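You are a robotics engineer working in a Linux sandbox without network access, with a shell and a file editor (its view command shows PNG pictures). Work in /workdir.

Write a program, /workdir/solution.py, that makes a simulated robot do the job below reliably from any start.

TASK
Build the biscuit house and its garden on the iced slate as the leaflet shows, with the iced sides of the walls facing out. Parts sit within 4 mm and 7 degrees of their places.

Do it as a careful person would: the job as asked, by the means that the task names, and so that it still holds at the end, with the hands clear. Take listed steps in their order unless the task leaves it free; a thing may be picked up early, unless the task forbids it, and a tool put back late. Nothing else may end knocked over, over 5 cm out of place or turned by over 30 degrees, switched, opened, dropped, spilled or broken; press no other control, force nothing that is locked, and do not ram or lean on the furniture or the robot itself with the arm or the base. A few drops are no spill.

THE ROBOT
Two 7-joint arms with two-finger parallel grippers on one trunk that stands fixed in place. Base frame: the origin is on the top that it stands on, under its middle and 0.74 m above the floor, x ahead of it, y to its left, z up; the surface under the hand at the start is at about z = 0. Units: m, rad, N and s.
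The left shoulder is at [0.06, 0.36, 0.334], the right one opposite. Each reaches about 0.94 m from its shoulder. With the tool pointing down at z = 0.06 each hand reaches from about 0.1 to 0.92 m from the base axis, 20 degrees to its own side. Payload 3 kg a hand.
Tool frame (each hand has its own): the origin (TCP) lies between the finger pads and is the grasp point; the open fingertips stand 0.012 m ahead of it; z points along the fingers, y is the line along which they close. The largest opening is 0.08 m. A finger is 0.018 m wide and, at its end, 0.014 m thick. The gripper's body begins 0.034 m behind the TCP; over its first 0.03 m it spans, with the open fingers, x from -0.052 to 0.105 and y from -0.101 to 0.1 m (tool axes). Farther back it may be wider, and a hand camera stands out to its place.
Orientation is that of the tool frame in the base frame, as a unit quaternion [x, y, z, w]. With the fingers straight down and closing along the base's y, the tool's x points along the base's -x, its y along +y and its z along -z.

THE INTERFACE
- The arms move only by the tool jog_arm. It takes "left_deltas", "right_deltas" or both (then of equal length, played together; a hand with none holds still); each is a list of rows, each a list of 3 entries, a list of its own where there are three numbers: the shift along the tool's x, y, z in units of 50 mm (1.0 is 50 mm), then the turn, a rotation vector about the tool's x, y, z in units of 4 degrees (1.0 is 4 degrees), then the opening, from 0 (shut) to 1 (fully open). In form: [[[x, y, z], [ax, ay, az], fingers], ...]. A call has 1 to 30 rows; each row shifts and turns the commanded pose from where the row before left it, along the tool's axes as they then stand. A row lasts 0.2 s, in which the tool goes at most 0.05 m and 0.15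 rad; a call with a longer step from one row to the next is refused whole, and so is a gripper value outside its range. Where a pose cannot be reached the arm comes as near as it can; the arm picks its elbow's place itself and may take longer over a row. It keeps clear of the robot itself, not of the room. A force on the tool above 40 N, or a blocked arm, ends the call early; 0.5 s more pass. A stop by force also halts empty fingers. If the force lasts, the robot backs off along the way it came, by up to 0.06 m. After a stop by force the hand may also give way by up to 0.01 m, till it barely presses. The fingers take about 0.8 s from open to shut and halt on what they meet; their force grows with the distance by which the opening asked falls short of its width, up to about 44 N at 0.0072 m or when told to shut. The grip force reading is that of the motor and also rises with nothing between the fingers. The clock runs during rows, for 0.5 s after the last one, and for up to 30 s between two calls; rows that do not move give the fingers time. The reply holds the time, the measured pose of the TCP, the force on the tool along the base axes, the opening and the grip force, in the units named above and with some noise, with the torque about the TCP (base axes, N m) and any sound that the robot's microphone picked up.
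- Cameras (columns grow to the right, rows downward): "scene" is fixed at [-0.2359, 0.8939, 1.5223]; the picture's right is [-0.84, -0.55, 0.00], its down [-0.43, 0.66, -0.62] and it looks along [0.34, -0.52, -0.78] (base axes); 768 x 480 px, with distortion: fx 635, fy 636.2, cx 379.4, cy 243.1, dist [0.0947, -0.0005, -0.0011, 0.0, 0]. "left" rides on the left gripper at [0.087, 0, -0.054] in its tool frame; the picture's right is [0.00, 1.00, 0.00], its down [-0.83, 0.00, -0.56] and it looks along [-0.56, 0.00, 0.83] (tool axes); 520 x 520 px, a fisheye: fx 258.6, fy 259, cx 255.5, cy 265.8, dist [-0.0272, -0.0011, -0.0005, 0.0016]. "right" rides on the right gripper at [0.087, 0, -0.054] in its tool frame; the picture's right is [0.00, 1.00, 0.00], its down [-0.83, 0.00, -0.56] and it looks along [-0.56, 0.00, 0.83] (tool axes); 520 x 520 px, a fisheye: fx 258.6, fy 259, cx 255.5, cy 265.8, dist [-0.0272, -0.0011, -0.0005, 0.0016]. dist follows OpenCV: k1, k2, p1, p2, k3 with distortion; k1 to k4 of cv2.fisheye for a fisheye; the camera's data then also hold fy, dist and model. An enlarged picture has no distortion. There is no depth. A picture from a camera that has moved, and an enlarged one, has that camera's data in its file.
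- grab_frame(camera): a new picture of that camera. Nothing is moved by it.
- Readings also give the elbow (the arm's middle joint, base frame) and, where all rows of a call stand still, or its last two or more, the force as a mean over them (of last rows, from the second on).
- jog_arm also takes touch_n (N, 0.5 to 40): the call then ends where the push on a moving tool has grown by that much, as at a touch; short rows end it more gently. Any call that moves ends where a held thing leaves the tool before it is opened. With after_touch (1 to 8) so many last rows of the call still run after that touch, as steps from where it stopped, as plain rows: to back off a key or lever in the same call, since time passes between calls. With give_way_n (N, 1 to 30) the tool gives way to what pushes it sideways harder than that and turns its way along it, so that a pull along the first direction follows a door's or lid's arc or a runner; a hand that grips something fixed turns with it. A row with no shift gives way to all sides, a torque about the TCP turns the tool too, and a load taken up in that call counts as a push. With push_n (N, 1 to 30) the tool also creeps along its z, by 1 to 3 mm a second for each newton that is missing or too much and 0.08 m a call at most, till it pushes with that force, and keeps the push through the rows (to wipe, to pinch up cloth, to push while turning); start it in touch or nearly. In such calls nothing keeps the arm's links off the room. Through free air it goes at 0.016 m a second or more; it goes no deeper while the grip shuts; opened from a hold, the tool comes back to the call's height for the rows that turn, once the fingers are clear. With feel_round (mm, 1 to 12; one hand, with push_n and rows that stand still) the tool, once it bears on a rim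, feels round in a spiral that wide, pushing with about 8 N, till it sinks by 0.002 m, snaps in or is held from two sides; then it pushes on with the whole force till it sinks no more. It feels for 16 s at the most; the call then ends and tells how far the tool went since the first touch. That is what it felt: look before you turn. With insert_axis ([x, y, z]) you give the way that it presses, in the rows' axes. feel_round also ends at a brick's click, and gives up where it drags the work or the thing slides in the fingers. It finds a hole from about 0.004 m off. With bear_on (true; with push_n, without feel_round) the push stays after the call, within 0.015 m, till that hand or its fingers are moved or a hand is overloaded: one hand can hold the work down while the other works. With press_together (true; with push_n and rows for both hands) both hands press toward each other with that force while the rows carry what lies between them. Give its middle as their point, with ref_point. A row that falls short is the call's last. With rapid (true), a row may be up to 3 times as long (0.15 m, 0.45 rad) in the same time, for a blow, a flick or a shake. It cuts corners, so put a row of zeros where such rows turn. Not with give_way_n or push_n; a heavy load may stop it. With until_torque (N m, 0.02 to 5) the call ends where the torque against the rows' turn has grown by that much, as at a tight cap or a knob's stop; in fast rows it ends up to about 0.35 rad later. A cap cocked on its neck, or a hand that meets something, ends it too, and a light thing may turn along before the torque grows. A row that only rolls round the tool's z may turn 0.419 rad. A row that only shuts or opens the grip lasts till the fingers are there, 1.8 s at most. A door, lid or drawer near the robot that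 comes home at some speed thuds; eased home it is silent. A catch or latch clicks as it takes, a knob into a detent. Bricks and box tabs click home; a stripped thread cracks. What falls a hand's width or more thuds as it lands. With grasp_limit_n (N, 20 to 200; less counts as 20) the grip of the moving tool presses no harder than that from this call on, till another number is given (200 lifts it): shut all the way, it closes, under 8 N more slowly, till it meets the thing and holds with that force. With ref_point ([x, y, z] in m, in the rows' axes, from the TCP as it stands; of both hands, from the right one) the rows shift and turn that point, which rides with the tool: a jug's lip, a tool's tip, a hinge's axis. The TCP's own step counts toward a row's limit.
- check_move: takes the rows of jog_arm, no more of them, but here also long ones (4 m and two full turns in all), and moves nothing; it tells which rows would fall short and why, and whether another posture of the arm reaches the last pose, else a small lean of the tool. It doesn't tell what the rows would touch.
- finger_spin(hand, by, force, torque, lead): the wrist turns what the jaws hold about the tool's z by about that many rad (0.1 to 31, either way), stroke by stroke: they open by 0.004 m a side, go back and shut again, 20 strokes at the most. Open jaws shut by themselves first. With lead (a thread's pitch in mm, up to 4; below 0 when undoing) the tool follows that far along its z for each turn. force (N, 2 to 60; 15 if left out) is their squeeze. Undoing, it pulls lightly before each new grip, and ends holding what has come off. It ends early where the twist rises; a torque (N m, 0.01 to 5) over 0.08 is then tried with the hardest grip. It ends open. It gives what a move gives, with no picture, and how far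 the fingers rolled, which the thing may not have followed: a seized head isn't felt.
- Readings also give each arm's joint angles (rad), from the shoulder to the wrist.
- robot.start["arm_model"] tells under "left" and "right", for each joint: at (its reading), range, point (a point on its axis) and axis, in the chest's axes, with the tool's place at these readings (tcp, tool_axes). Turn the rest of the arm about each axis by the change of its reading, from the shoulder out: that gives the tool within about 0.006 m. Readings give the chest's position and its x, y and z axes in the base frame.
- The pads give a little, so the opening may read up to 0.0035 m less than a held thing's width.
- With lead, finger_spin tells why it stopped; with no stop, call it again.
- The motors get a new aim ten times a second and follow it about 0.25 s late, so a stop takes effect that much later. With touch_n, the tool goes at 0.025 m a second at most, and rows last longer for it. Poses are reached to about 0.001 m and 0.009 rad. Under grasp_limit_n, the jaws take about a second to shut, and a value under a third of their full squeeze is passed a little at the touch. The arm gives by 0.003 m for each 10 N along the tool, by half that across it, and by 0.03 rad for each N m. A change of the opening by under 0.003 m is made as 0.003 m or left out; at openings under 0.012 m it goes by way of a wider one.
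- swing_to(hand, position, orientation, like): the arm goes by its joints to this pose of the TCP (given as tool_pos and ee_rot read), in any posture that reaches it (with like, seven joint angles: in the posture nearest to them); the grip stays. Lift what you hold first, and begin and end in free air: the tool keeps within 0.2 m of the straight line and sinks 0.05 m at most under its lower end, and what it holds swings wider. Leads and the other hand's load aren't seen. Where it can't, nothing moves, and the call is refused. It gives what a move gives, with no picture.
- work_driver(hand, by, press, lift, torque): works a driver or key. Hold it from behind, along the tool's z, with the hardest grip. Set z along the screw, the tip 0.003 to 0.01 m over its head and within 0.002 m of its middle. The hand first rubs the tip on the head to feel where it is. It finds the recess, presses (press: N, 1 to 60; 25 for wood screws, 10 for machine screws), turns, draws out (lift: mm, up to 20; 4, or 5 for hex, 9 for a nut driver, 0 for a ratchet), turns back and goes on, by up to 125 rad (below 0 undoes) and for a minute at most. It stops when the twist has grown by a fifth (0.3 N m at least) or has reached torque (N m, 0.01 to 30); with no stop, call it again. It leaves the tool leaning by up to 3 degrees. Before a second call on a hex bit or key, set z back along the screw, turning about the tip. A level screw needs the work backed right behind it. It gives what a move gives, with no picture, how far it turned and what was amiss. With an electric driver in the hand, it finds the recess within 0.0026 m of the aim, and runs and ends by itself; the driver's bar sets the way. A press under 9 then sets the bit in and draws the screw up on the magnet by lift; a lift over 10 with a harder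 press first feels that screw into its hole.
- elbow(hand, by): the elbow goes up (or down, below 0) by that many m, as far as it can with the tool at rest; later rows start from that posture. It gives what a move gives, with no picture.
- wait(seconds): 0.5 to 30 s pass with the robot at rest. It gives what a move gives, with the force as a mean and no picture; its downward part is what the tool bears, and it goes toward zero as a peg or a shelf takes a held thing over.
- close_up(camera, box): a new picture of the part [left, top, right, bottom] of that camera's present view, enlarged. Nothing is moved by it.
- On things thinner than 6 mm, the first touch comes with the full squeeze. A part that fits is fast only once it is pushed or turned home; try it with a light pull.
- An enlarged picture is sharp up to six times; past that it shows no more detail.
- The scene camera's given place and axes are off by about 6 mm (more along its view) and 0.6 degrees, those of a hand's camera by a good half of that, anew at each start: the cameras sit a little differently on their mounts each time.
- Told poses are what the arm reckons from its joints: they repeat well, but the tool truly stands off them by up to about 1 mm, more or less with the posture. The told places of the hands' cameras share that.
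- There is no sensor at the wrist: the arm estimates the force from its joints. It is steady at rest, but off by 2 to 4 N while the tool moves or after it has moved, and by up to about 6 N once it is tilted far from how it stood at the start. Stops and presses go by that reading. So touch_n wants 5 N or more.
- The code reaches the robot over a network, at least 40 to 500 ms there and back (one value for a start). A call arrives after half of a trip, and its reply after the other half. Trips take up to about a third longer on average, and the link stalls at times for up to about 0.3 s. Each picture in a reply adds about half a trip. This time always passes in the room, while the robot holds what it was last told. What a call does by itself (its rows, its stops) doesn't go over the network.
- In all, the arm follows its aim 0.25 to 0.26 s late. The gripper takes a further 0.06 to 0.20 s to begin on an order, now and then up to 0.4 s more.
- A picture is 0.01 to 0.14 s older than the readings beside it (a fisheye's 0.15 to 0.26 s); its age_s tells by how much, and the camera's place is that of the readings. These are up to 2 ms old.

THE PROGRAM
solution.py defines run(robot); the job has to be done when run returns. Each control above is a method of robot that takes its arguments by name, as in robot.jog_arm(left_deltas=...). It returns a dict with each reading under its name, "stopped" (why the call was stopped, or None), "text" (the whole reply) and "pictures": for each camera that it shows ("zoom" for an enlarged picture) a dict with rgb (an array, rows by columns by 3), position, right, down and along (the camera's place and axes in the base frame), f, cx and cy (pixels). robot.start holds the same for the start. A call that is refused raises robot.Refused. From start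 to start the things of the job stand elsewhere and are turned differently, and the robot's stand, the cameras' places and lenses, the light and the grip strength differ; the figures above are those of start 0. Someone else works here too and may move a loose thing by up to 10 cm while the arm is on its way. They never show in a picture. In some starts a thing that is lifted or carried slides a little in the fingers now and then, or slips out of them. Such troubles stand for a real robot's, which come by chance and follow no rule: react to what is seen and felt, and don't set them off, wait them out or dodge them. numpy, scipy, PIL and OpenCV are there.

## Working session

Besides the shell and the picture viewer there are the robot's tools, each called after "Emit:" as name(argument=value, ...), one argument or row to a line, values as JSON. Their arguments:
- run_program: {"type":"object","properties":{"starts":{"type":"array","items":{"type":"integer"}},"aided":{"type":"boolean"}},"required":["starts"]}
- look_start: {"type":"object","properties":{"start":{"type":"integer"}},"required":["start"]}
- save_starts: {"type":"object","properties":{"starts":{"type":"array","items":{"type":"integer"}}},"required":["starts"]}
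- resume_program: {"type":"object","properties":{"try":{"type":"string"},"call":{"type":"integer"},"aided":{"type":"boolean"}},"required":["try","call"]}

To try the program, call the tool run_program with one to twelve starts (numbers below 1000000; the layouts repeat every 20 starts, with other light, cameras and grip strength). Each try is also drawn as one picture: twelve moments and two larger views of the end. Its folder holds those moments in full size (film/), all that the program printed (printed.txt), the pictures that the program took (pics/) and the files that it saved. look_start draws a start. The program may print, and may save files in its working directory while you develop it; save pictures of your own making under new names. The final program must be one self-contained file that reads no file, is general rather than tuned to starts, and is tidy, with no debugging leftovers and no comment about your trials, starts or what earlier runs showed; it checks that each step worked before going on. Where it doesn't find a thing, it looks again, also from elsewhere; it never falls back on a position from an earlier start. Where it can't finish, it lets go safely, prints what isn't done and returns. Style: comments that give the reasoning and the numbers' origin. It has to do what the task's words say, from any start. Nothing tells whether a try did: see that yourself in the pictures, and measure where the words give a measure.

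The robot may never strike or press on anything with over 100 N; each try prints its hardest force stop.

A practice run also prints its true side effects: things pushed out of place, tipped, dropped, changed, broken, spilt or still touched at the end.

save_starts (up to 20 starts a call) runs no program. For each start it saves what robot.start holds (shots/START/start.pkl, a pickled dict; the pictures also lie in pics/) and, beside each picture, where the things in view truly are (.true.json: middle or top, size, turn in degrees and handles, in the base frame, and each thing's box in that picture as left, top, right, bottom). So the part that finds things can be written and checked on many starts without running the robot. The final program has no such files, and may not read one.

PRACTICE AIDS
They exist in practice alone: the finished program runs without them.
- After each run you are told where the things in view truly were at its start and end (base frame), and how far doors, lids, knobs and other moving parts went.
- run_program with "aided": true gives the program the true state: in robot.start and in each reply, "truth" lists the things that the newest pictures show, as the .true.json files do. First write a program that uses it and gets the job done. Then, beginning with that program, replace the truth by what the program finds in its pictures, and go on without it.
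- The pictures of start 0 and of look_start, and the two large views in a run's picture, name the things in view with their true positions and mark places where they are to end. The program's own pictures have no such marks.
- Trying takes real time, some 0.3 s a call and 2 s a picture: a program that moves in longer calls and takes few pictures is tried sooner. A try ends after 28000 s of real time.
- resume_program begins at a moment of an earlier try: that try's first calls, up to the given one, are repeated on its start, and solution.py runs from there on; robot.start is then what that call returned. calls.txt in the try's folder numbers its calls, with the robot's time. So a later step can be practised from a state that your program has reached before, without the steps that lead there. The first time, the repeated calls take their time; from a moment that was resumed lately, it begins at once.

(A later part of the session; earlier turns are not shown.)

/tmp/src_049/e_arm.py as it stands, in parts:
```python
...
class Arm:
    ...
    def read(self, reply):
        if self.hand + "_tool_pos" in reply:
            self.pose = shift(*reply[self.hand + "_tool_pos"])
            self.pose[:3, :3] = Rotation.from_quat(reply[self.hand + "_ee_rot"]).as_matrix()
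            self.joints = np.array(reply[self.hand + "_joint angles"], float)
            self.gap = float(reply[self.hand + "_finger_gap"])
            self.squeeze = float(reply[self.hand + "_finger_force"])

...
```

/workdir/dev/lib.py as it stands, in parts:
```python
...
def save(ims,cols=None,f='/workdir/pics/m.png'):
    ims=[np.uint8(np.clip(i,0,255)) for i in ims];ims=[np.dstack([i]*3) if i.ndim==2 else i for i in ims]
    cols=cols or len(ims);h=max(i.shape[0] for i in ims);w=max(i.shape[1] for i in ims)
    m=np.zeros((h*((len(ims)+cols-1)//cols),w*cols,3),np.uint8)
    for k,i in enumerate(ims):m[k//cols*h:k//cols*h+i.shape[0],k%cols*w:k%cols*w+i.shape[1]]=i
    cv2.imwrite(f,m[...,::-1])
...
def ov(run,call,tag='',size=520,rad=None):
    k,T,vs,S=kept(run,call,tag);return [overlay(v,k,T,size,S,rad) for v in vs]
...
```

```bash
cd /workdir && cat src/g_parts.py
```

```text
# ---------------------------------------------------------------- measuring a part

def outline(kind, pose, view):
    """Points, tangents and outward directions of the part's outline in this view, in its own frame."""
    mesh = kind.mesh
    sight = apply(inv(pose), view.position) - mesh.points
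    rim = ((mesh.normals_a * sight).sum(1) > 0) != ((mesh.normals_b * sight).sum(1) > 0)
    return mesh.points[rim], mesh.tangents[rim], (mesh.normals_a + mesh.normals_b)[rim]


def silhouette(kind, pose, view):
    mask = np.zeros(view.rgb.shape[:2], np.uint8)
    corners = view.project(apply(pose, np.concatenate(kind.mesh.faces)))
    corners = np.int32(16 * np.clip(corners, -2000, 2000))
    for face in np.split(corners, np.cumsum([len(f) for f in kind.mesh.faces])[:-1]):
        cv2.fillPoly(mask, [face], 1, shift=4)
    return mask


def match_part(kind, pose, view, reach, solids):
    """Looks for the part's outline within `reach` (m): steps in colour that have its colour inside.
    On a roof it also looks for the piping: bright lines about 2 mm wide."""
    points, tangents, outward = outline(kind, pose, view)
    rim, R, size = len(points), pose[:3, :3].T, view.pixel_size(apply(pose, kind.middle))
    reach = max(1.5, reach / size)
    layers = [np.float32(view.rgb), view.likeness(kind.colours)]
    if kind is ROOF and unit(view.position - pose[:3, 3]) @ pose[:3, 2] > 0.2:
        points, tangents = np.r_[points, ROOF_PIPING[0]], np.r_[tangents, ROOF_PIPING[1]]
        outward = np.r_[outward, np.cross(ROOF_PIPING[1], Z)]
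        fine, broad = (cv2.GaussianBlur(layers[0][..., 2], (0, 0), max(0.5, 0.0005 / size) * k) for k in (1, 3))
        layers.append(fine - broad)
    pixels, normals, offsets, values = profiles(view, np.dstack(layers), apply(pose, points), tangents @ R,
                                                outward @ R, reach)
    own = cv2.blur(values[..., 3], (3, 1))
    inside, outside = np.roll(own, 5, 1), np.roll(own, -5, 1)
    strength = norm(slope(values[..., :3]), axis=2) * inside * (1 - 0.8 * outside) / 2
    strength[rim:] = values[rim:, :, -1] / 3
    seen = view.sees(apply(pose, points), solids)
    seen[:rim] &= sample(silhouette(kind, pose, view), pixels + 2 * normals)[:rim] == 0
    return Matches(view, pose, points[seen], pixels[seen], normals[seen], offsets, strength[seen], reach)


def refine(kind, pose, views, spreads, solids, frame=None):
    """Fits the part's outline in all views; gives its pose and how well they agree with it.
    `spreads` are the shifts and turns to be expected in `frame` (by default at the part's middle)."""
    frame = pose @ shift(*kind.middle) if frame is None else frame
    in_frame, spreads = inv(frame) @ pose, np.array(spreads)
    six = best_guess([match_part(kind, pose, view, 0.007, solids) for view in views],
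                     lambda six: [frame @ nudge(six) @ in_frame] * len(views), spreads)
    for reach in (0.002, 0.0013, 0.001):
        matches = [match_part(kind, frame @ nudge(six) @ in_frame, view, reach, solids) for view in views]
        six = solve(lambda six: np.concatenate([softened(m.misses(frame @ nudge(six) @ in_frame)) for m in matches]),
                    spreads, six)
    pose = frame @ nudge(six) @ in_frame
    return pose, agreement(matches, pose)


def search(kind, poses, shifts, views, solids):
    """Tries each pose at each shift. Gives the best score and pose; a score of 1 means the part's
    colour all along the inside of its outline and nowhere outside."""
    scores, counts = np.zeros((len(poses), len(shifts))), np.zeros((len(poses), 1))
    for view in views:
        middle = apply(poses[0], kind.middle)
        size = view.pixel_size(middle)
        image = cv2.GaussianBlur(view.likeness(kind.colours), (0, 0), max(0.7, 0.001 / size))
        moves = (view.project(middle + shifts) - view.project(middle))[:, None]
        for i, pose in enumerate(poses):
            edge = outline(kind, pose, view)
            points, tangents, outward = (a[::len(a) // 50 + 1] @ pose[:3, :3].T for a in edge)
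            pixels, normals = edge_normals(view, points + pose[:3, 3], tangents, outward)
            seen = view.is_open(pixels) & ~solids.hide(view.position, points + pose[:3, 3])
            pixels, across = pixels[seen] + moves, max(1.5, 0.002 / size) * normals[seen]
            scores[i] += (sample(image, pixels - across) - sample(image, pixels + across)).sum(1)
            counts[i] += seen.sum()
    scores /= np.maximum(counts, 20)
    i, j = np.unravel_index(scores.argmax(), scores.shape)
    return scores[i, j], shift(*shifts[j]) @ poses[i]


def lattice(*axes):
    return np.stack(np.meshgrid(*axes), -1).reshape(-1, 3)


def disc(middle, radius):
    return middle + radius * np.array([X, Y, -X, -Y])


def steps(half, step):
    return np.arange(-half, half + step / 2, step)


def deviation(kind, pose, goal):
    """How far a part's middle is from where it should be, and by what angle it is turned from that."""
    length = norm(apply(pose, kind.middle) - apply(goal, kind.middle))
    if kind.is_round:
        return length, math.acos(min(1.0, pose[:3, 2] @ goal[:3, 2]))
    return length, min(apart(pose, goal @ turn(angle * Z))[1] for angle in kind.turns)


def quality(kind, pose, agreed, views, solids):
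    """0.4 to 0.7 for a part where it is, under 0.3 for any other fit."""
    return agreed * search(kind, [pose], np.zeros((1, 3)), views, solids)[0]


# ---------------------------------------------------------------- finding things on the bench

LAYERS = np.arange(0, 0.13, 0.005)      # a fallen part may lie as high up as on the roof


def evidence(views, colours, heights, known=()):
    """How well all views agree that these colours lie at this height (or at each of several) over each
    spot of the bench. A view counts by the number of its pixels there, and not where it shows a known part."""
    total, weights = np.zeros((2, np.size(heights), *BENCH.shape[:2]), np.float32)
    for view in views:
        unexplained = 1 - sum((silhouette(part.kind, part.pose, view) for part in known), np.uint8(0)).clip(0, 1)
        image = np.dstack(np.broadcast_arrays(view.likeness(colours), np.float32(unexplained)))
        sharpness = (view.lens.focal[0] / ((BENCH - view.position) ** 2).sum(2)) ** 2
        for i, height in enumerate(np.ravel(heights)):
            values, seen = from_above(view, image, height)
            weights[i] += (weight := seen * values[..., 1] * sharpness)
            total[i] += weight * np.log(0.15 + 0.85 * values[..., 0])
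    return np.where(weights > 1, (np.exp(total / np.maximum(weights, 1)) - 0.15) / 0.85, 0).squeeze()


def likely_spots(kind, image, area, count):
    """The poses at which the part's footprint fits that evidence best."""
    def pattern(x, y):
        distance = kind.solids.distance(np.dstack([x, y, 0 * x + kind.slice]))
        inside, ring = distance < 0.0005, (distance > 0.004) & (distance < 0.010)
        return inside / inside.sum() - ring / ring.sum()

    turns = [0.0] if len(kind.turns) > 2 else np.radians(np.arange(0, 180, 4))
    scores, yaws = match_pattern(image, pattern, turns, kind.radius + 0.012)
    scores[~area], spots = 0, []
    while len(spots) < count and scores.max() > 0.1:
        spots.append(best_spot(scores, yaws))
        scores[kind.solids.at(spots[-1]).distance(BENCH + kind.slice * Z) < 0.012] = 0
    return spots


def fallen_poses(kind, volume, area, heights, count):
    """The poses, however tilted, at which the evidence in all LAYERS is high inside the part and low just
    outside its edges. Many random poses are set down on the `heights` of the bench, and the best climb on."""
    mesh, chance, trials = kind.mesh, np.random.default_rng(0), 9000
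    some = chance.choice(len(mesh.points), 80)
    points, outward = mesh.points[some] - kind.middle, unit(mesh.normals_a + mesh.normals_b)[some]
    probes = np.r_[(points - 0.003 * outward) * np.resize([1, 0.6], (80, 1)), points + 0.006 * outward, points]
    cell, volume = np.array([CELL, CELL, LAYERS[1]]), np.dstack(volume).copy()
    inner = np.pad((volume * area[..., None])[1:-1, 1:-1, :-1], [(1, 1), (1, 1), (0, 1)])

    def rest_and_score(turns, middles):
        x, y, z = (np.float32(probes) @ np.float32(np.swapaxes(turns, 1, 2) / cell)
                   + np.float32((middles[:, None] - BENCH[0, 0]) / cell)).T
        spots = np.ravel_multi_index(np.int32([x + 0.5, y + 0.5]), area.shape, "clip")
        lift = (heights.take(spots[160:]) / cell[2] - z[160:]).max(0)
        middles[:, 2] += lift * cell[2]
        cells = spots * len(LAYERS) + np.int32(z + lift + 0.5).clip(0, len(LAYERS) - 1)
        return inner.take(cells[:80]).mean(0) - volume.take(cells[80:160]).mean(0)

    odds = np.float64(inner.ravel()) ** 3 + 1e-12
    middles = BENCH[0, 0] + cell * np.c_[np.unravel_index(chance.choice(odds.size, trials, p=odds / odds.sum()),
                                                         volume.shape)]
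    turns = Rotation.from_quat(chance.normal(size=(trials, 4))).as_matrix()
    scores = rest_and_score(turns, middles)
    for width, kept in zip(np.geomspace(1, 0.08, 14), np.int32(np.geomspace(600, 60, 14))):
        best = np.argsort(-scores)[:kept].repeat(trials // kept)
        turns = Rotation.from_rotvec(0.3 * width * chance.normal(size=(len(best), 3))).as_matrix() @ turns[best]
        middles = middles[best] + 0.008 * width * chance.normal(size=(len(best), 3))
        scores = rest_and_score(turns, middles)
        best = scores.reshape(kept, -1).argmax(1) + np.arange(kept) * (trials // kept)
        turns, middles, scores = turns[best], middles[best], scores[best]
    poses = []
    for i in np.argsort(-scores):
        pose = shift(*middles[i]) @ turn(rotvec_of(turns[i])) @ shift(*-kind.middle)
        if len(poses) < count and not any(is_within(deviation(kind, pose, other), (0.01, 0.3)) for other in poses):
            note("fallen", kind.name, scores[i].round(2), middles[i].round(3), pose[:3, 2].round(2))
            poses.append(pose)
    return poses


def share_of(colours, points, views):
    return np.mean([sample(view.likeness(colours), view.project(points)) * view.sees(points) for view in views])


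def turned(kind, pose, rotvec):
    """The part's pose after a turn about its middle, in its own axes."""
    return pose @ shift(*kind.middle) @ turn(rotvec) @ shift(*-kind.middle)


def slightly_turned(kind, pose):
    degrees = ([0, -15, 15, 30] if kind in STARS else [0, -15, 15] if kind is TIP
               else [0] if kind.is_round else [0, -3, 3, -6, 6])
    return [pose @ turn(radians(angle) * Z) for angle in degrees]


def stances_at(kind, spot, at_step):
    """The ways the part may rest at a spot, as lists of poses: upright first; then, for a loose
    part, lying on its side or (a star) leaning on a board's edge."""
    upright = slightly_turned(kind, raised(spot, kind.rest))
    if not kind.is_loose or kind in STARS and not at_step:
        return [upright]
    if kind.is_round:
        lying = shift(z=kind.mesh.points[:, 0].max()) @ ALONG_X @ shift(*-kind.middle)
        return [upright, [spot @ turn(yaw * Z) @ lying for yaw in around(12)]]
    leaning = [spot @ turn(a * Z) @ shift(z=0.005) @ turn(0.35 * Y) @ turn(-a * Z) for a in around(6)]
    return [upright, [pose for lean in leaning for pose in slightly_turned(kind, lean)]]


def examine(kind, stances, views, solids):
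    """The best fit of this kind of part near any of these stances, as (quality, pose)."""
    middle = apply(stances[0][0], kind.slice * Z)
    views = sorted((v for v in views if v.sees(middle[None])[0]), key=lambda v: v.pixel_size(middle))[:5]
    solids = solids.near(middle, 0.15)
    shifts = lattice(steps(0.009, 0.003), steps(0.009, 0.003), [0])
    best = 0.0, stances[0][0]
    for rank, poses in enumerate(stances if views else []):
        score, pose = search(kind, poses, shifts, views, solids + kind.rack_under(poses[0]))
        for _ in range(0 if kind.is_loose else 2):      # a long part's spot may be far off along it
            score, pose = search(kind, slightly_turned(kind, pose), shifts, views, solids + kind.rack_under(pose))
        if score > max(0.12, 0.8 * best[0]):
            lift, tilt = (0.0005, 0.02) if pose[2, 2] > 0.999 else (0.005, 0.2)
            for _ in range(1 if kind.is_loose or tilt < 0.1 else 2):
                pose, agreed = refine(kind, pose, views, [0.005, 0.005, lift, tilt, tilt, 0.1],
                                      solids + kind.rack_under(pose))
            rating = quality(kind, pose, agreed, views, solids + kind.rack_under(pose)) * (0.9 if rank else 1)
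            best = max(best, (rating, pose), key=lambda fit: fit[0])
    return best


def decoration(part, views, solids):
    """The shares of icing and of red on a biscuit's front (first row) and back, and the icing's mean
    height over a wall's middle."""
    x, z = (a.ravel() for a in np.meshgrid(steps(0.033, 0.001), steps(0.018, 0.001)))
    rows = []
    for side in (-1, 1):
        points = apply(part.pose, WALL.middle + np.c_[x, np.full(x.size, side * 0.004), z])
        totals = np.array([0, 0, 0, 100.0])
        for view in views:
            facing = unit(view.position - part.middle) @ part.pose[:3, 1] * side
            if facing > 0.15:
                seen = view.sees(points, solids)
                white, red = (sample(view.likeness(name), view.project(points)) * seen for name in ("sugar", "red"))
                weight = facing * (0.001 / view.pixel_size(part.middle)) ** 2
                totals += weight * np.array([white.sum(), red.sum(), white @ z, seen.sum()])
        rows.append(totals[:3] / [totals[3], totals[3], totals[0] + 1])
    return np.hsplit(np.array(rows), [2])


def find_boards(views):
    """The two boards that the parts come on, by their paler wood."""
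    def pattern(x, y):
        inside = within(x, y, BOARD_HALF) & ~within(x, y, BOARD_HALF, -0.015)
        band = within(x, y, BOARD_HALF, 0.015) & ~within(x, y, BOARD_HALF)
        return inside / inside.sum() - band / band.sum()

    paler = evidence(views, "board", BOARD_TOP) - evidence(views, "table", BOARD_TOP)
    scores, yaws = match_pattern(paler, pattern, np.radians(np.arange(0, 180, 1.5)), 0.215)
    return [best_spot(np.where(side * BENCH[..., 1] > 0, scores, -1), yaws) for side in (1, -1)]


def find_table_edges(views, boards):
    """The y at which the table's wood ends, going outwards from the left and from the right board."""
    xs, ys = BENCH[:, 0, 0], BENCH[0, :, 1]
    is_wood = np.median(evidence(views, "table board wafer biscuit", 0.0)[(0.15 < xs) & (xs < 0.5)], 0) > 0.25
    return [side * np.min(side * ys[~is_wood & (side * (ys - board[1, 3]) > BOARD_HALF[1] + 0.03)], initial=0.66)
            for side, board in zip((1, -1), boards)]


# ---------------------------------------------------------------- what stands where

class Part:
    def __init__(self, kind, pose):
        self.kind, self.pose = kind, pose
        self.place = None       # set once it sits at its place on the slate

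    @property
    def middle(self):
        return apply(self.pose, self.kind.middle)

    @property
    def solids(self):
        return self.kind.solids.at(self.pose)

    @property
    def is_upright(self):
        return is_upright(self.pose)


def furniture(far, right):
    """The fixed things round the bench, measured from the boards' far edge and the table's right one."""
    return union([
        box((-1, 1), (-1, -0.009), (0, 0.109)), box((-1, 1), (-1, -0.07), (0, 0.28)),     # counter, things on it
        box((0.20, 1), (-1, 0.17), (0, 2)),                                               # wall
        box((0, 1), (-1, 0), (0.54, 2)), box((0.06, 1), (-1, -0.05), (0.42, 2)),          # shelves, brackets
        box((0.05, 0.25), (0.09, 0.24), (0, 0.045)), box((0.09, 0.25), (0.24, 0.33), (0, 0.045)),     # cloth
        box((0.010, 0.25), (0.33, 0.62), (0, 0.085)),                                     # basket
        box((0, 0.1), (0.62, 1.07), (0, 0.305)).at(shift(0.035) @ turn(radians(31) * Y))  # leaflet
    ]).at(shift(far, right))


class Scene:
    """All that is known to stand on and round the bench."""

    def __init__(self, arms):
        # The arms' columns are 0.085 in radius, and the robot keeps its hands 0.025 away from them.
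        self.columns = MAST + union(post(0.108, (0, 0.4)).at(shift(*arm.kinematics.shoulder[:2])) for arm in arms)
        self.slate, self.boards, self.racks, self.parts = None, [], Solids(), []
        self.first_views, self.first_solids = [], Solids()
        self.dead_ends = []     # the poses that an arm has failed to reach, each with that arm
        self.area = self.left_edge = None       # the spots of the bench where a part may lie, and its end
        # Until the bench has been seen, the hands stay high and away from its far side and its right.
        self.room = union([box((0, 1.2), 1.2, (-0.1, 0.13)), box((0.58, 1.2), 1.2, (0, 0.27)),
                           box(1.2, (-1.2, -0.54), (0, 0.28)), box((0.65, 1.2), (-1.2, -0.30), (0, 2)),
                           box((0.45, 1.2), (-1.2, -0.50), (0.54, 2))])

    def read_bench(self, views):
        self.boards = find_boards(views)
        self.left_edge, right = find_table_edges(views, self.boards)
        self.room = furniture(max(board[0, 3] for board in self.boards) + BOARD_HALF[0], right)
        self.area = (self.room + self.columns.grown(-0.02)).distance(BENCH + 0.02 * Z) > 0
        self.area &= BENCH[..., 1] < self.left_edge
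        self.room += box(1.2, 1.2, (-0.1, 0))

    def set_slate(self, pose):
        """What is built moves with the slate."""
        for part in self.parts:
            if part.place:
                part.pose = pose @ inv(self.slate) @ part.pose
        self.slate = pose

    def solids(self, without=None):
        """Everything but the part in a hand and the one given."""
        return union([self.room, self.racks] + [box(*BOARD_HALF, (0, BOARD_TOP)).at(b) for b in self.boards]
                     + ([] if self.slate is None else [SLATE_SOLIDS.at(self.slate)]) + [self.part_solids(without)])

    def part_solids(self, without=None):
        return union(part.solids for part in self.parts if part is not without)

    def trunk(self):
        """The stick, once it stands in its socket."""
        return next((part for part in self.parts if part.place and part.kind is STICK), None)

    def floor(self, points):
        """The height of table, board or icing under a point, or under each of several."""
        tops = [(board, BOARD_HALF, BOARD_TOP) for board in self.boards] + [(self.slate, ICING_HALF, ICING_TOP)]
        return np.max([top * within(*apply(inv(pose), points).T[:2], half) for pose, half, top in tops], 0)

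    def lay(self, part, pose):
        """Takes a measured pose. A tilt of a few degrees is noise or play in a rack, and so are a few
        millimetres between it and the floor. Of all poses that look the same, a part gets the most upright
        one; if it is round and lies, the one with a level y axis, to be gripped along that."""
        kind = part.kind
        if kind is ROLL:
            pose = turned(kind, pose, -math.atan2(pose[2, 1], pose[2, 2]) * X)
        elif kind in STARS + [STICK] and pose[2, 2] < -0.1:
            pose = turned(kind, pose, pi * X)
        part.pose = pose
        if part.is_upright:
            part.pose = planar(*part.middle, yaw_of(pose)) @ shift(*-kind.middle)
        elif kind.is_round:
            part.pose = pose @ turn(math.atan2(pose[2, 1], pose[2, 0]) * Z)
        points = apply(part.pose, kind.mesh.points)
        over = (points[:, 2] - np.minimum(self.floor(points), self.floor(part.middle))).min()
        if over < 0.003 or abs(over - kind.rest) < 0.003:
            part.pose = raised(part.pose, kind.rest * (over >= 0.003) - over)

    def free_spots(self, part):
        """Level spots on the bench with the most room round them, within one arm's sweep (0.7) of the part.
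        A wall or gable is too large for those; across a pair of rails, its edges are free all round."""
        solids, spots = self.solids(without=part) + self.columns, []
        if part.kind in PANELS:
            racks = self.racks.only((self.racks.halves == WALL.rack.halves).all(1))
            return sorted(racks.poses[:, :3, 3] + racks.halves * Z, key=lambda top: -solids.above(0.05).distance(top))
        radius = norm((apply(part.pose, part.kind.mesh.points) - part.middle)[:, :2], axis=1).max() + 0.015
        for point in lattice(np.arange(0.21, 0.47, 0.02), np.arange(-0.52, 0.53, 0.02), [0.0]):
            floors = set(self.floor(disc(point, radius)))
            point[2] = max(floors)
            low, high = solids.above(point[2] + 0.002).distance(point + np.outer([0.004, 0.06], Z))
            if len(floors) == 1 and point[2] < ICING_TOP and low > radius and point[1] + 2 * radius < self.left_edge:
                spots.append((min(low, 0.07) + min(high, 0.15), tuple(point)))
        best = []
        for _, point in sorted(spots, reverse=True):
            if abs(point[1] - part.middle[1]) < 0.7 and all(math.dist(point, other) > 0.07 for other in best):
                best.append(point)
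        return best

    def likely_stances(self, kinds, views):
        """Where the colours seen on the bench suggest these parts, as (kind, stances)."""
        maps = {}
        for kind in dict.fromkeys(kinds):
            key = kind.colours, kind.slice + kind.rest + (BOARD_TOP / 2 if kind.is_loose else BOARD_TOP)
            if key not in maps:
                maps[key] = evidence(views, *key, [p for p in self.parts if p.kind.colours == kind.colours])
            # Any dark speck resembles the thin stick, while nothing else is as green as a star.
            count = sum(k.colours == kind.colours for k in kinds) + (15 if kind is STICK else 1 if kind in STARS else 3)
            for spot in likely_spots(kind, maps[key], self.area, count):
                at_step = len(set(self.floor(disc(spot[:3, 3], kind.radius + 0.006)))) > 1
                yield kind, stances_at(kind, raised(spot, self.floor(spot[:3, 3])), at_step)

    def fallen_stances(self, kinds, views):
        """The same for parts that may lie in any way, even on other things."""
        heights = self.floor(BENCH).T.copy()
        skin = (self.racks + SLATE_SOLIDS.at(self.slate) + self.part_solids()).grown(-0.001).skin(0.002)
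        np.maximum.at(heights.ravel(), np.ravel_multi_index(np.int32((skin - BENCH[0, 0]) / CELL + 0.5).T[:2],
                                                           heights.shape, "clip"), skin[:, 2])
        for kind in dict.fromkeys(kinds):
            for pose in fallen_poses(kind, evidence(views, kind.colours, LAYERS, self.parts), self.area, heights, 6):
                sides = [pose, turned(kind, pose, pi * Y)]
                if kind is ROOF:        # only its knob tells which side is which
                    sides = [max(sides, key=lambda side: share_of("red", apply(side, [KNOB * Z]), views))]
                yield kind, [[side] for side in sides[:2 if kind is FENCE else 1]]

    def remember(self, views):
        """Keeps what the bench was like before anything was taken: each upright part stood in its rack."""
        self.first_views, self.first_solids = views, self.part_solids()
        self.racks = union(part.kind.rack_under(part.pose) for part in self.parts
                           if self.floor(part.middle) == BOARD_TOP)

    def is_background(self, part):
        """Whether the first views show something like this already, at a spot where no part was then."""
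        views = [view for view in self.first_views if view.sees(part.middle[None])[0]]
        return (self.first_solids.distance(part.middle) > 0.01
                and search(part.kind, [part.pose], lattice(*[steps(0.002, 0.002)] * 3), views, self.first_solids)[0] > 0.3)

    def find(self, kinds, candidates, views, least):
        """Adds as many of these parts as it finds with at least this quality; a kind may come twice.
        The best fits choose first, so that no wall is taken for a piece of a gable, nor a small
        star for a large one."""
        taken = self.part_solids()
        fits = [(*examine(kind, stances, views, taken), kind) for kind, stances in candidates if kind in kinds]
        fits = [(rating / (1 + self.is_background(Part(kind, pose))), pose, kind) for rating, pose, kind in fits
                if rating > least]
        found, missing = [], list(kinds)
        for rating, pose, kind in sorted(fits, key=lambda fit: -fit[0]):
            part = Part(kind, pose)
            # Any edge of a roof would pass for the stick.
            roofs = union(other.solids for other in self.parts if (kind, other.kind) == (STICK, ROOF)).grown(0.008)
            is_new = kind in missing and (self.part_solids(self.trunk()) + roofs).distance(part.middle) > 0.003
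            note("fit", kind.name, round(rating, 2), pose[:3, 3].round(4), is_new and rating > least)
            if is_new and rating > least:
                self.lay(part, pose)
                found.append(part)
                missing.remove(kind)
                self.parts.append(part)
        return found
```

```bash
cd /workdir && cat src/j_looking.py
```

```text
# ---------------------------------------------------------------- looking

SLATE_CORNERS = lattice([-SLATE_HALF[0], SLATE_HALF[0]], [-SLATE_HALF[1], SLATE_HALF[1]], [0, ICING_TOP])
# The directions from which the left hand surveys its half of the bench; the right one mirrors them:
# target x and y, heading and pitch in degrees, distance.
OVERVIEW = (0.33, 0.0, -30, 78, 0.42)
BENCH_VIEWS = [(0.42, 0.27, 0, 58, 0.34), (0.36, 0.30, 90, 68, 0.36), (0.28, 0.40, -175, 72, 0.36),
               (0.38, 0.38, -80, 72, 0.36)]
GOOD_FIT, POOR_FIT = 0.33, 0.2      # see quality()
# What to expect of the slate in a view, given another one: each posture has its own error.
BETWEEN_POSTURES = [0.002, 0.002, 0.001, radians(0.15), radians(0.15), radians(0.3)]
# The pads fix a part along the line on which they close; it may slide and swivel between them.
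IN_THE_FINGERS = [0.003, 0.001, 0.002, 0.02, 0.1, 0.04]
STAR_GIVE = 0.03        # the share by which a star may be narrower, along that line and across it


def alike(kind):
    """Until their icing has been looked at, the two gables are alike."""
    return DOOR_GABLE if kind is WINDOW_GABLE else kind


def slate_rims(slate):
    """The piped rims of grooves and sockets, which hide the foot of a part."""
    return SLATE_SOLIDS.at(slate).only(slice(1, None))


def swivelled(arm, degrees, pivot=PAD_END - 0.003):
    """The poses of the part in this hand after it has swivelled between the pads."""
    return [arm.pose @ shift(z=pivot) @ turn(radians(a) * Y) @ shift(z=-pivot) @ inv(arm.grasp) for a in degrees]


def fit_held(kind, pose, pads, own, watched, slate, solids, looseness=1.0):
    """Fits a held part and the slate together, in the holding hand's view and the other one's.
    `slate` is as the other hand sees it. Gives the poses of both as the holding arm reckons, and
    how well the views agree with the part's."""
    spreads = np.array(BETWEEN_POSTURES + IN_THE_FINGERS + [STAR_GIVE if kind in STARS else 1e-6] * 2)
    if kind in STARS + [TIP]:
        spreads[11] = 0.15
    elif kind.colours == "biscuit":     # gripped by its faces, it lies flat on the pads
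        spreads[[9, 11]] = 0.004
    spreads[6:12] *= looseness
    in_pads, hiding = inv(pads) @ pose, solids + slate_rims(slate)

    def poses(numbers):
        axes = turn(-yaw_of(inv(in_pads) @ turn(pi / 2 * Z)) * Z)
        squeezed = inv(axes) @ np.diag([*1 + numbers[12:], 1, 1]) @ axes
        S, P = slate @ nudge(numbers[:6]), pads @ nudge(numbers[6:12]) @ in_pads @ squeezed
        return S, P, slate @ inv(S) @ P

    def match(numbers, reach):
        S, P, seen = poses(numbers)
        return [match_slate(own, S, reach, solids + kind.solids.at(P)), match_part(kind, P, own, reach, hiding),
                match_part(kind, seen, watched, reach, hiding)]

    offset = inv(slate) @ fit_slate(own, slate, solids + kind.solids.at(pose))[0]
    numbers = np.r_[offset[:3, 3], rotvec_of(offset), np.zeros(8)]
    numbers[6:] = best_guess(match(numbers, 0.007)[1:], lambda six: poses(np.r_[numbers[:6], six])[1:], spreads[6:])
    for reach in (0.002, 0.0013, 0.001):
        matches = match(numbers, reach)
        numbers = solve(lambda u: np.concatenate([softened(m.misses(T)) for m, T in zip(matches, poses(u))]),
                        spreads, numbers)
    S, P, seen = poses(numbers)
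    note("  held", [(len(m.points), float(round(agreement([m], T), 2))) for m, T in zip(matches, (S, P, seen))],
         (numbers * np.array([1000] * 3 + [57.3] * 3 + [1000] * 3 + [57.3] * 3 + [100] * 2)).round(1).tolist())
    weights = [min(len(m.points), 20) + 1 for m in matches[1:]]     # a view may show next to nothing of it
    return S, poses(np.r_[numbers[:12], 0, 0])[1], np.average([agreement(matches[1:2], P), agreement(matches[2:], seen)],
                                                             weights=weights)


class Lookout:
    """Takes the pictures that tell where things are, and keeps the scene up to date."""

    def __init__(self, arms, pilot):
        self.arms, self.pilot, self.scene = arms, pilot, pilot.scene
        self.is_watched = False

    def aim(self, arm, target, heading, pitch, distance):
        """Brings the camera to see the target from about this direction (in degrees)."""
        choices = [(abs(swerve) / 60 + steeper / 12 + 12 * farther,
                    viewpoint(arm, target, radians(heading + swerve), radians(pitch + steeper), distance + farther))
                   for swerve in (0, 15, -15, 30, -30, 60, -60) for steeper in (0, 8, 16) for farther in (0, 0.05)]
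        arm.open_wide()
        if not self.pilot.go_to_one_of(arm, choices):
            return False
        arm.rest()
        return True

    def overview(self, arm):
        x, y, heading, pitch, distance = OVERVIEW
        if not self.aim(arm, np.array([x, y, 0]), heading * arm.side, pitch, distance):
            raise Trouble("the %s hand can't get over the bench" % arm.hand)
        return arm.snap()

    def bench_views(self, arm, swerve=0):
        views = []
        for x, y, heading, pitch, distance in BENCH_VIEWS:
            target = np.array([x, y * arm.side, 0])
            if self.aim(arm, target, (heading + swerve) * arm.side, pitch, distance):
                views += [arm.snap(), arm.snap(disc(target, 0.17))]
        return views

    def calibrate(self, arm):
        """Calibrates the arm's camera on the slate; gives its views of the bench. Where the
        close views don't agree, the slate was moved in between, and it starts anew."""
        for _ in range(3):
            wide = self.overview(arm)
            slate = spot_slate(wide)
            close = [arm.snap(disc(slate[:3, 3], 0.15)) for heading in (-130, -40, 50)
                     if self.aim(arm, slate[:3, 3], heading * arm.side, 76, 0.33)]
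            views = [wide] + self.bench_views(arm)
            slate = calibrate(arm.eye, close + views[:1] + views[1::2], slate)
            agreed = [agreement([match_slate(view, slate, 0.0015, Solids())], slate) for view in close]
            note("calibrated", arm.hand, np.round(agreed, 2), slate[:3, 3].round(4), round(math.degrees(yaw_of(slate)), 2))
            if len(agreed) > 1 and min(agreed) > 0.4:
                arm.eye.white, self.scene.slate = white_of(close, slate), slate
                return views
        raise Trouble("the slate was not found")

    def free_arms(self):
        return [arm for arm in self.arms if not arm.load]

    def all_bench_views(self, swerve=0):
        return [view for arm in self.free_arms() for view in self.bench_views(arm, swerve)]

    def survey(self, places, views):
        """Finds the boards and the parts for these places anew: where they were before, anywhere
        on the bench, fallen in any way, and at last with more pictures from other sides."""
        scene = self.scene
        scene.read_bench(views)
        before = [part for part in scene.parts if not part.place]
        scene.parts = [part for part in scene.parts if part.place]
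        missing, found = [alike(place.kind) for place in places], []

        def look(least, *candidates):
            for part in scene.find(missing, itertools.chain(*candidates), views, least):
                missing.remove(part.kind)
                found.append(part)

        look(GOOD_FIT, [(alike(part.kind), [slightly_turned(part.kind, part.pose)]) for part in before]
             or scene.likely_stances(missing, views))
        look(0.8 * GOOD_FIT, scene.likely_stances(missing, views), scene.fallen_stances(missing, views))
        if missing:
            views = views + self.all_bench_views(45)
            look(0.85 * POOR_FIT, scene.likely_stances(missing, views), scene.fallen_stances(missing, views),
                 [(alike(p.kind), [slightly_turned(p.kind, scene.slate @ p.pose)]) for p in places[:3]])
        redness = {part: self.face_out(part, views) for part in found if part.kind in (DOOR_GABLE, WALL)}
        gables = sorted((part for part in redness if part.kind is DOOR_GABLE), key=redness.get)
        wanted = [place.kind for place in places]
        if WINDOW_GABLE in wanted and gables and (DOOR_GABLE not in wanted or redness[gables[0]] < 0.05):
            gables[0].kind = WINDOW_GABLE

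    def face_out(self, part, views):
        """Turns a biscuit's frame so that the icing is on its -y side; gives the share of red there."""
        solids = self.scene.part_solids(part)
        shares, heights = decoration(part, views, solids)
        for side in (1, -1):
            arm = max(self.free_arms(), key=lambda arm: arm.side * part.middle[1])
            if np.ptp(shares.sum(1)) < 0.04 and self.aim(arm, part.middle, math.degrees(yaw_of(part.pose)) + 90 * side,
                                                         50, 0.26):
                views = views + [arm.snap(disc(part.middle, 0.08))]
                shares, heights = decoration(part, views, solids)
        note("icing", part.kind.name, shares.round(3).tolist(), (1000 * heights.ravel()).round(1))
        # Where it lies bare side up, the icing is underneath. A wall's windows are above its middle.
        front = np.argmax(shares.sum(1) + 0.025 * part.pose[2, 1] * np.array([0.5, -0.5]))
        part.pose = part.pose @ turn(front * pi * Z)
        if part.kind is WALL and not part.is_upright and heights[front] < 0:
            part.pose = turned(WALL, part.pose, pi * Y)
        return shares[:, 1].max()

    def confirm(self, arm, part):
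        """Measures a part from just above its grasp; tells whether it is still there."""
        kind = part.kind
        view = arm.snap(apply(part.pose, kind.mesh.points))
        solids = self.scene.part_solids(part) + kind.rack_under(part.pose)
        pose = search(kind, slightly_turned(kind, part.pose), lattice(steps(0.004, 0.002), steps(0.004, 0.002), [0]),
                      [view], solids)[1]
        tilt = 0.02 if part.is_upright else 0.1
        # That search can't tell how the tip's fine ribs are turned, nor one star of the tree from the next.
        guesses = (slightly_turned(kind, pose) if kind is TIP else [pose]) + [part.pose] * bool(part.place)
        pose, agreed = max((refine(kind, guess, [view], [0.002, 0.002, 0.0005, tilt, tilt, 0.1], solids)
                            for guess in guesses), key=lambda fit: fit[1])
        rating = agreed / 2 if part.place else quality(kind, pose, agreed, [view], solids)
        note(" confirm", kind.name, round(rating, 2), round(agreed, 2), show(inv(part.pose) @ pose))
        keep("confirm", kind, pose, [view], solids)
        if rating > POOR_FIT:
            self.scene.lay(part, pose)
        return rating > POOR_FIT

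    def post_watcher(self, arm, goal, postures):
        """Brings the other hand's camera to where it sees a part at its goal, and the slate,
        from another side than the holding hand's camera does."""
        watcher, target = arm.other, goal.middle
        tool = arm.kinematics.forward(postures[-1])[0][0]
        own_sight = unit(target - (tool @ arm.eye.mount)[:3, 3])
        hiding = self.scene.part_solids() + self.scene.room.above(0.03) + arm.bodies(postures[-1]) + MAST
        skin = apply(goal.pose, goal.kind.skin)
        rim = apply(self.scene.slate, slate_edges(Z)[0][::8])
        choices = []
        for heading, pitch, distance in itertools.product(around(18), (22, 30, 40, 52), (0.32, 0.40, 0.50, 0.62)):
            pose = viewpoint(watcher, target, heading, radians(pitch), distance)
            camera = (pose @ watcher.eye.mount)[:3, 3]
            across = norm(np.cross(own_sight, unit(target - camera)))
            seen = (1 - hiding.hide(camera, skin).mean()) * (1 - hiding.hide(camera, rim).mean())
            cramped = 10 * max(0, 0.2 - pose[0, 3])         # beside the mast
            choices.append((5 * (1 - seen * across) + 3 * distance + abs(pitch - 30) / 100 + cramped, pose))
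        watcher.open_wide()
        self.is_watched = self.pilot.go_to_one_of(watcher, choices, union(arm.bodies(joints) for joints in postures))
        note(" watcher", self.is_watched, show(inv(shift(*target)) @ shift(*watcher.pose[:3, 3])))
        watcher.rest()

    def both_views(self, arm, part):
        """The hand's own view and the watcher's, with the slate as the watcher sees it. Where the
        other hand has found no place to watch from, the own camera stands in for it."""
        scene, watcher = self.scene, arm.other if self.is_watched else arm
        watched = watcher.snap(np.r_[apply(scene.slate, SLATE_CORNERS), apply(part.pose, part.kind.skin)])
        slate, agreed = fit_slate(watched, scene.slate, scene.part_solids(part) + part.solids)
        note("  slate", round(agreed, 2), show(inv(scene.slate) @ slate))
        if agreed < 0.35:
            keep("lost", part.kind, scene.slate, [watched], scene.part_solids(part) + part.solids)
            raise Trouble("the slate is not where it was")
        return arm.snap(), watched, slate

    def gauge(self, arm, is_known=True):
        """Measures where the part sits in the fingers, and where the slate is as this arm reckons.
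        Gives both views, brought into line with that. Near its place much of the part is hidden,
        so a grasp that is known already gives way only to a fit that is clearly better."""
        part, kind = arm.load, arm.load.kind
        part.pose, pads = arm.pose @ inv(arm.grasp), arm.pose @ shift(z=PAD_MIDDLE)
        own, watched, seen_slate = self.both_views(arm, part)
        solids = self.scene.part_solids()

        def fit(guess, looseness, best=(None, None, -1)):
            new = fit_held(kind, guess, pads, own, watched, seen_slate, solids, looseness)
            return new if new[2] > best[2] + 0.07 else best

        best = fit(part.pose, 0.25 if is_known else 1)
        if is_known and best[2] < 0.85:
            best = fit(part.pose, 1, best)
        if best[2] < 0.65:
            # It may have slid, swivelled between the pads or, as a star, turned round its axis.
            poses = [pose @ turn(radians(angle) * Z) for pose in swivelled(arm, range(-30, 31, 6), PAD_MIDDLE)
                     for angle in ((-15, 0, 15, 30) if kind in STARS else (0,))]
            shifts = lattice(steps(0.009, 0.003), [0], np.arange(-0.006, 0.016, 0.003)) @ pads[:3, :3].T
            best = fit(search(kind, poses, shifts, [own, watched], solids + slate_rims(seen_slate))[1], 1, best)
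        slate, pose, agreed = best
        if agreed < 0.35 and arm.squeeze < FIRM:
            arm.lose()
        watched.told = slate @ inv(seen_slate) @ watched.told
        keep("gauge", kind, pose, [own, watched], solids + slate_rims(slate))
        self.scene.set_slate(slate)
        if agreed > 0.3:
            part.pose, arm.grasp = pose, inv(pose) @ arm.pose
        return [own, watched]

    def offered(self, giver):
        """The pose of the biscuit in this hand as the other arm sees and reckons it, and that arm's view."""
        kind, view = giver.load.kind, giver.other.snap()
        pose, agreed = max((refine(kind, guess, [view], [0.003] * 3 + [0.015] * 3, Solids())
                            for guess in swivelled(giver, range(-9, 10, 3))), key=lambda fit: fit[1])
        note(" offered", round(agreed, 2), show(giver.grasp @ inv(giver.pose) @ pose))
        keep("offered", kind, pose, [view], Solids())
        return pose, view

    def gauge_aloft(self, arm):
        """Measures a wall that is held by its edges, which shows its face to the hand's own camera."""
        view, tips = arm.snap(), arm.pose @ shift(z=PAD_END - 0.003)
        guess = search(WALL, swivelled(arm, range(-32, 33, 4)), np.zeros((1, 3)), [view], Solids())[1]
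        pose, agreed = refine(WALL, guess, [view], [0.003, 0.002, 0.002, 0.1, 0.15, 0.15], Solids(), frame=tips)
        note(" aloft", round(agreed, 2), show(inv(tips) @ pose @ arm.grasp @ inv(arm.pose) @ tips))
        keep("aloft", WALL, pose, [view], Solids())
        if agreed > 0.4:
            arm.grasp = inv(pose) @ arm.pose

    def is_upside_down(self, arm):
        """Has the other hand look under the wall in this one, for the height of its windows."""
        pose = arm.pose @ inv(arm.grasp)
        self.aim(arm.other, apply(pose, WALL.middle), math.degrees(math.atan2(pose[1, 1], pose[0, 1])), 15, 0.28)
        pose, view = self.offered(arm)
        note(" underneath", decoration(Part(WALL, pose), [view], Solids()))
        return decoration(Part(WALL, pose), [view], Solids())[1][0] < 0

    def remeasure(self, part, place, views):
        """Fits a part at its place; tells whether it is there. Much of it is hidden there, so the fit
        starts from what the place allows: in a slot, a part can only lean."""
        kind, solids = part.kind, self.scene.part_solids(part) + slate_rims(self.scene.slate)
        seat = min((self.scene.slate @ place.pose @ turn(angle * Z) for angle in kind.turns),
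                   key=lambda pose: apart(pose, part.pose)[1])
        spreads = [0.001, 0.0005, 0.0007, 0.04, 0.02, 0.01] if place.is_slot else [0.0015, 0.0015, 0.001, 0.02, 0.02, 0.08]
        spreads[5] *= 2 if kind in STARS else 1
        pose, agreed = refine(kind, seat, views, spreads, solids, frame=seat @ shift(z=0.005))
        if agreed < 0.8:
            loose = refine(kind, part.pose, views, [0.005] * 3 + [0.1, 0.1, 0.25], solids)
            note("  loose", round(agreed, 2), round(loose[1], 2), show(inv(seat) @ loose[0]))
            pose, agreed = loose if loose[1] > agreed + 0.15 else (pose, agreed)
        note(" remeasure", kind.name, round(agreed, 2), show(inv(seat) @ pose))
        keep("remeasure%d" % (1000 * place.pose[0, 3]), kind, pose, views, solids)
        if agreed > 0.4:
            part.pose = pose
        return agreed > 0.4

    def measure_trunk(self, views, solids):
        """Follows the stick, which has 7 degrees of play in its socket. Its height is left free: in a
        single view, an error in that would pass for a lean."""
        stick, pivot = self.scene.trunk(), self.scene.slate @ shift(*SOCKET, (SEAT + SOCKET_TOP) / 2)
        solids = solids + self.scene.part_solids(stick) + SLATE_SOLIDS.at(self.scene.slate)
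        leans = [pivot @ turn(lean) @ shift(z=(SEAT - SOCKET_TOP) / 2)
                 for lean in lattice(steps(0.12, 0.02), steps(0.12, 0.02), [0]) if norm(lean) < 0.14]
        old, new = (refine(STICK, guess, views, [0.0003, 0.0003, 0.003, 0.02, 0.02, 1e-6], solids, frame=pivot)
                    for guess in (max(leans, key=lambda pose: pose[:3, 2] @ stick.pose[:3, 2]),
                                  search(STICK, leans, np.zeros((1, 3)), views, solids)[1]))
        pose, agreed = new if new[1] > old[1] + 0.15 else old
        keep("stick", STICK, pose, views, solids)
        note(" stick", round(agreed, 2), (1000 * apply(inv(pivot) @ pose, (STICK_TOP - SEAT) * Z)).round(1))
        if agreed > 0.4:
            stick.pose = pose

    def inspect(self, arm, part, place):
        """Measures a part that this hand has just let go of; tells whether it is there."""
        own, watched, slate = self.both_views(arm, part)
        watched.told = self.scene.slate @ inv(slate) @ watched.told
        if part.kind in STARS:
            self.measure_trunk([own, watched], Solids())
        return self.remeasure(part, place, [own, watched])

    def slate_views(self):
        """Close views of the slate from several sides, all brought into line with its pose in the
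        scene. If they don't show it where it was, it is looked for from above."""
        scene, arms = self.scene, self.free_arms()
        for _ in range(3):
            fits, corners = [], apply(scene.slate, np.r_[SLATE_CORNERS, SLATE_CORNERS * [0.8, 0.8, 8]])
            for arm, heading in itertools.product(arms, (-130, -40, 30)[:4 - len(arms)]):
                if self.aim(arm, apply(scene.slate, 0.04 * Z), heading * arm.side, 52, 0.33):
                    view = arm.snap(corners)
                    fits.append((view, *fit_slate(view, scene.slate, scene.part_solids())))
            note(" slate views", [round(fit[2], 2) for fit in fits])
            fits = [fit for fit in fits if fit[2] > 0.5]
            if len(fits) > 1:
                scene.set_slate(planar(*np.mean([fit[1][:2, 3] for fit in fits], 0), 0, yaw_of(fits[0][1])))
                for view, slate, _ in fits:
                    view.told = scene.slate @ inv(slate) @ view.told
                return [fit[0] for fit in fits]
            view = self.overview(arms[0])
            scene.set_slate(spot_slate(view))
            scene.set_slate(fit_slate(view, scene.slate, scene.part_solids())[0])
        raise Trouble("the slate was not found")
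```

```bash
cd /workdir && export OMP_NUM_THREADS=1 && cat > /tmp/v.py <<'E'
exec(open('/workdir/dev/lib.py').read())
R='049_start158'
ims=ov(R,371,'confirm',400,.12)+ov(R,383,'confirm',400,.12)+ov(R,399,'gauge',400,.12)+ov(R,414,'rem',400,.12)+ov(R,917,'remeasure-42_wafer',400,.12)[:2]
save(ims,4)
E
python /tmp/v.py; grep -n "ROLL" src/*.py | cut -c1-220
```

```text
src/b_shapes.py:254:ROLL_RESTS = 0.04       # it lies on two rests, so far from its middle
src/b_shapes.py:255:ROLL = Kind("wafer roll", "wafer",
src/b_shapes.py:259:            union(box(0.004, 0.013, (-0.007, 0.005)).at(shift(x)) for x in (-ROLL_RESTS, ROLL_RESTS)),
src/b_shapes.py:355:            [Place(ROLL, house @ planar(0, 0, 0.0888, pi / 2), 0.005, 0.003)],
src/g_parts.py:354:        if kind is ROLL:
src/k_building.py:185:        if part.kind is ROLL and self.draw_out(part, is_easier) or not awkward_plan and self.stage(part, is_easier):
src/k_building.py:221:        stances = [np.eye(4)] * (kind.is_loose or kind in (ROOF, ROLL))
src/k_building.py:244:        is_on_rests = part.is_upright and start[2, 3] - scene.floor(part.middle) > ROLL.rest / 2
src/k_building.py:249:            tipped = turn(is_on_rests * np.sign(length * (abs(length) - ROLL_RESTS)) * radians(6) * Y)
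```

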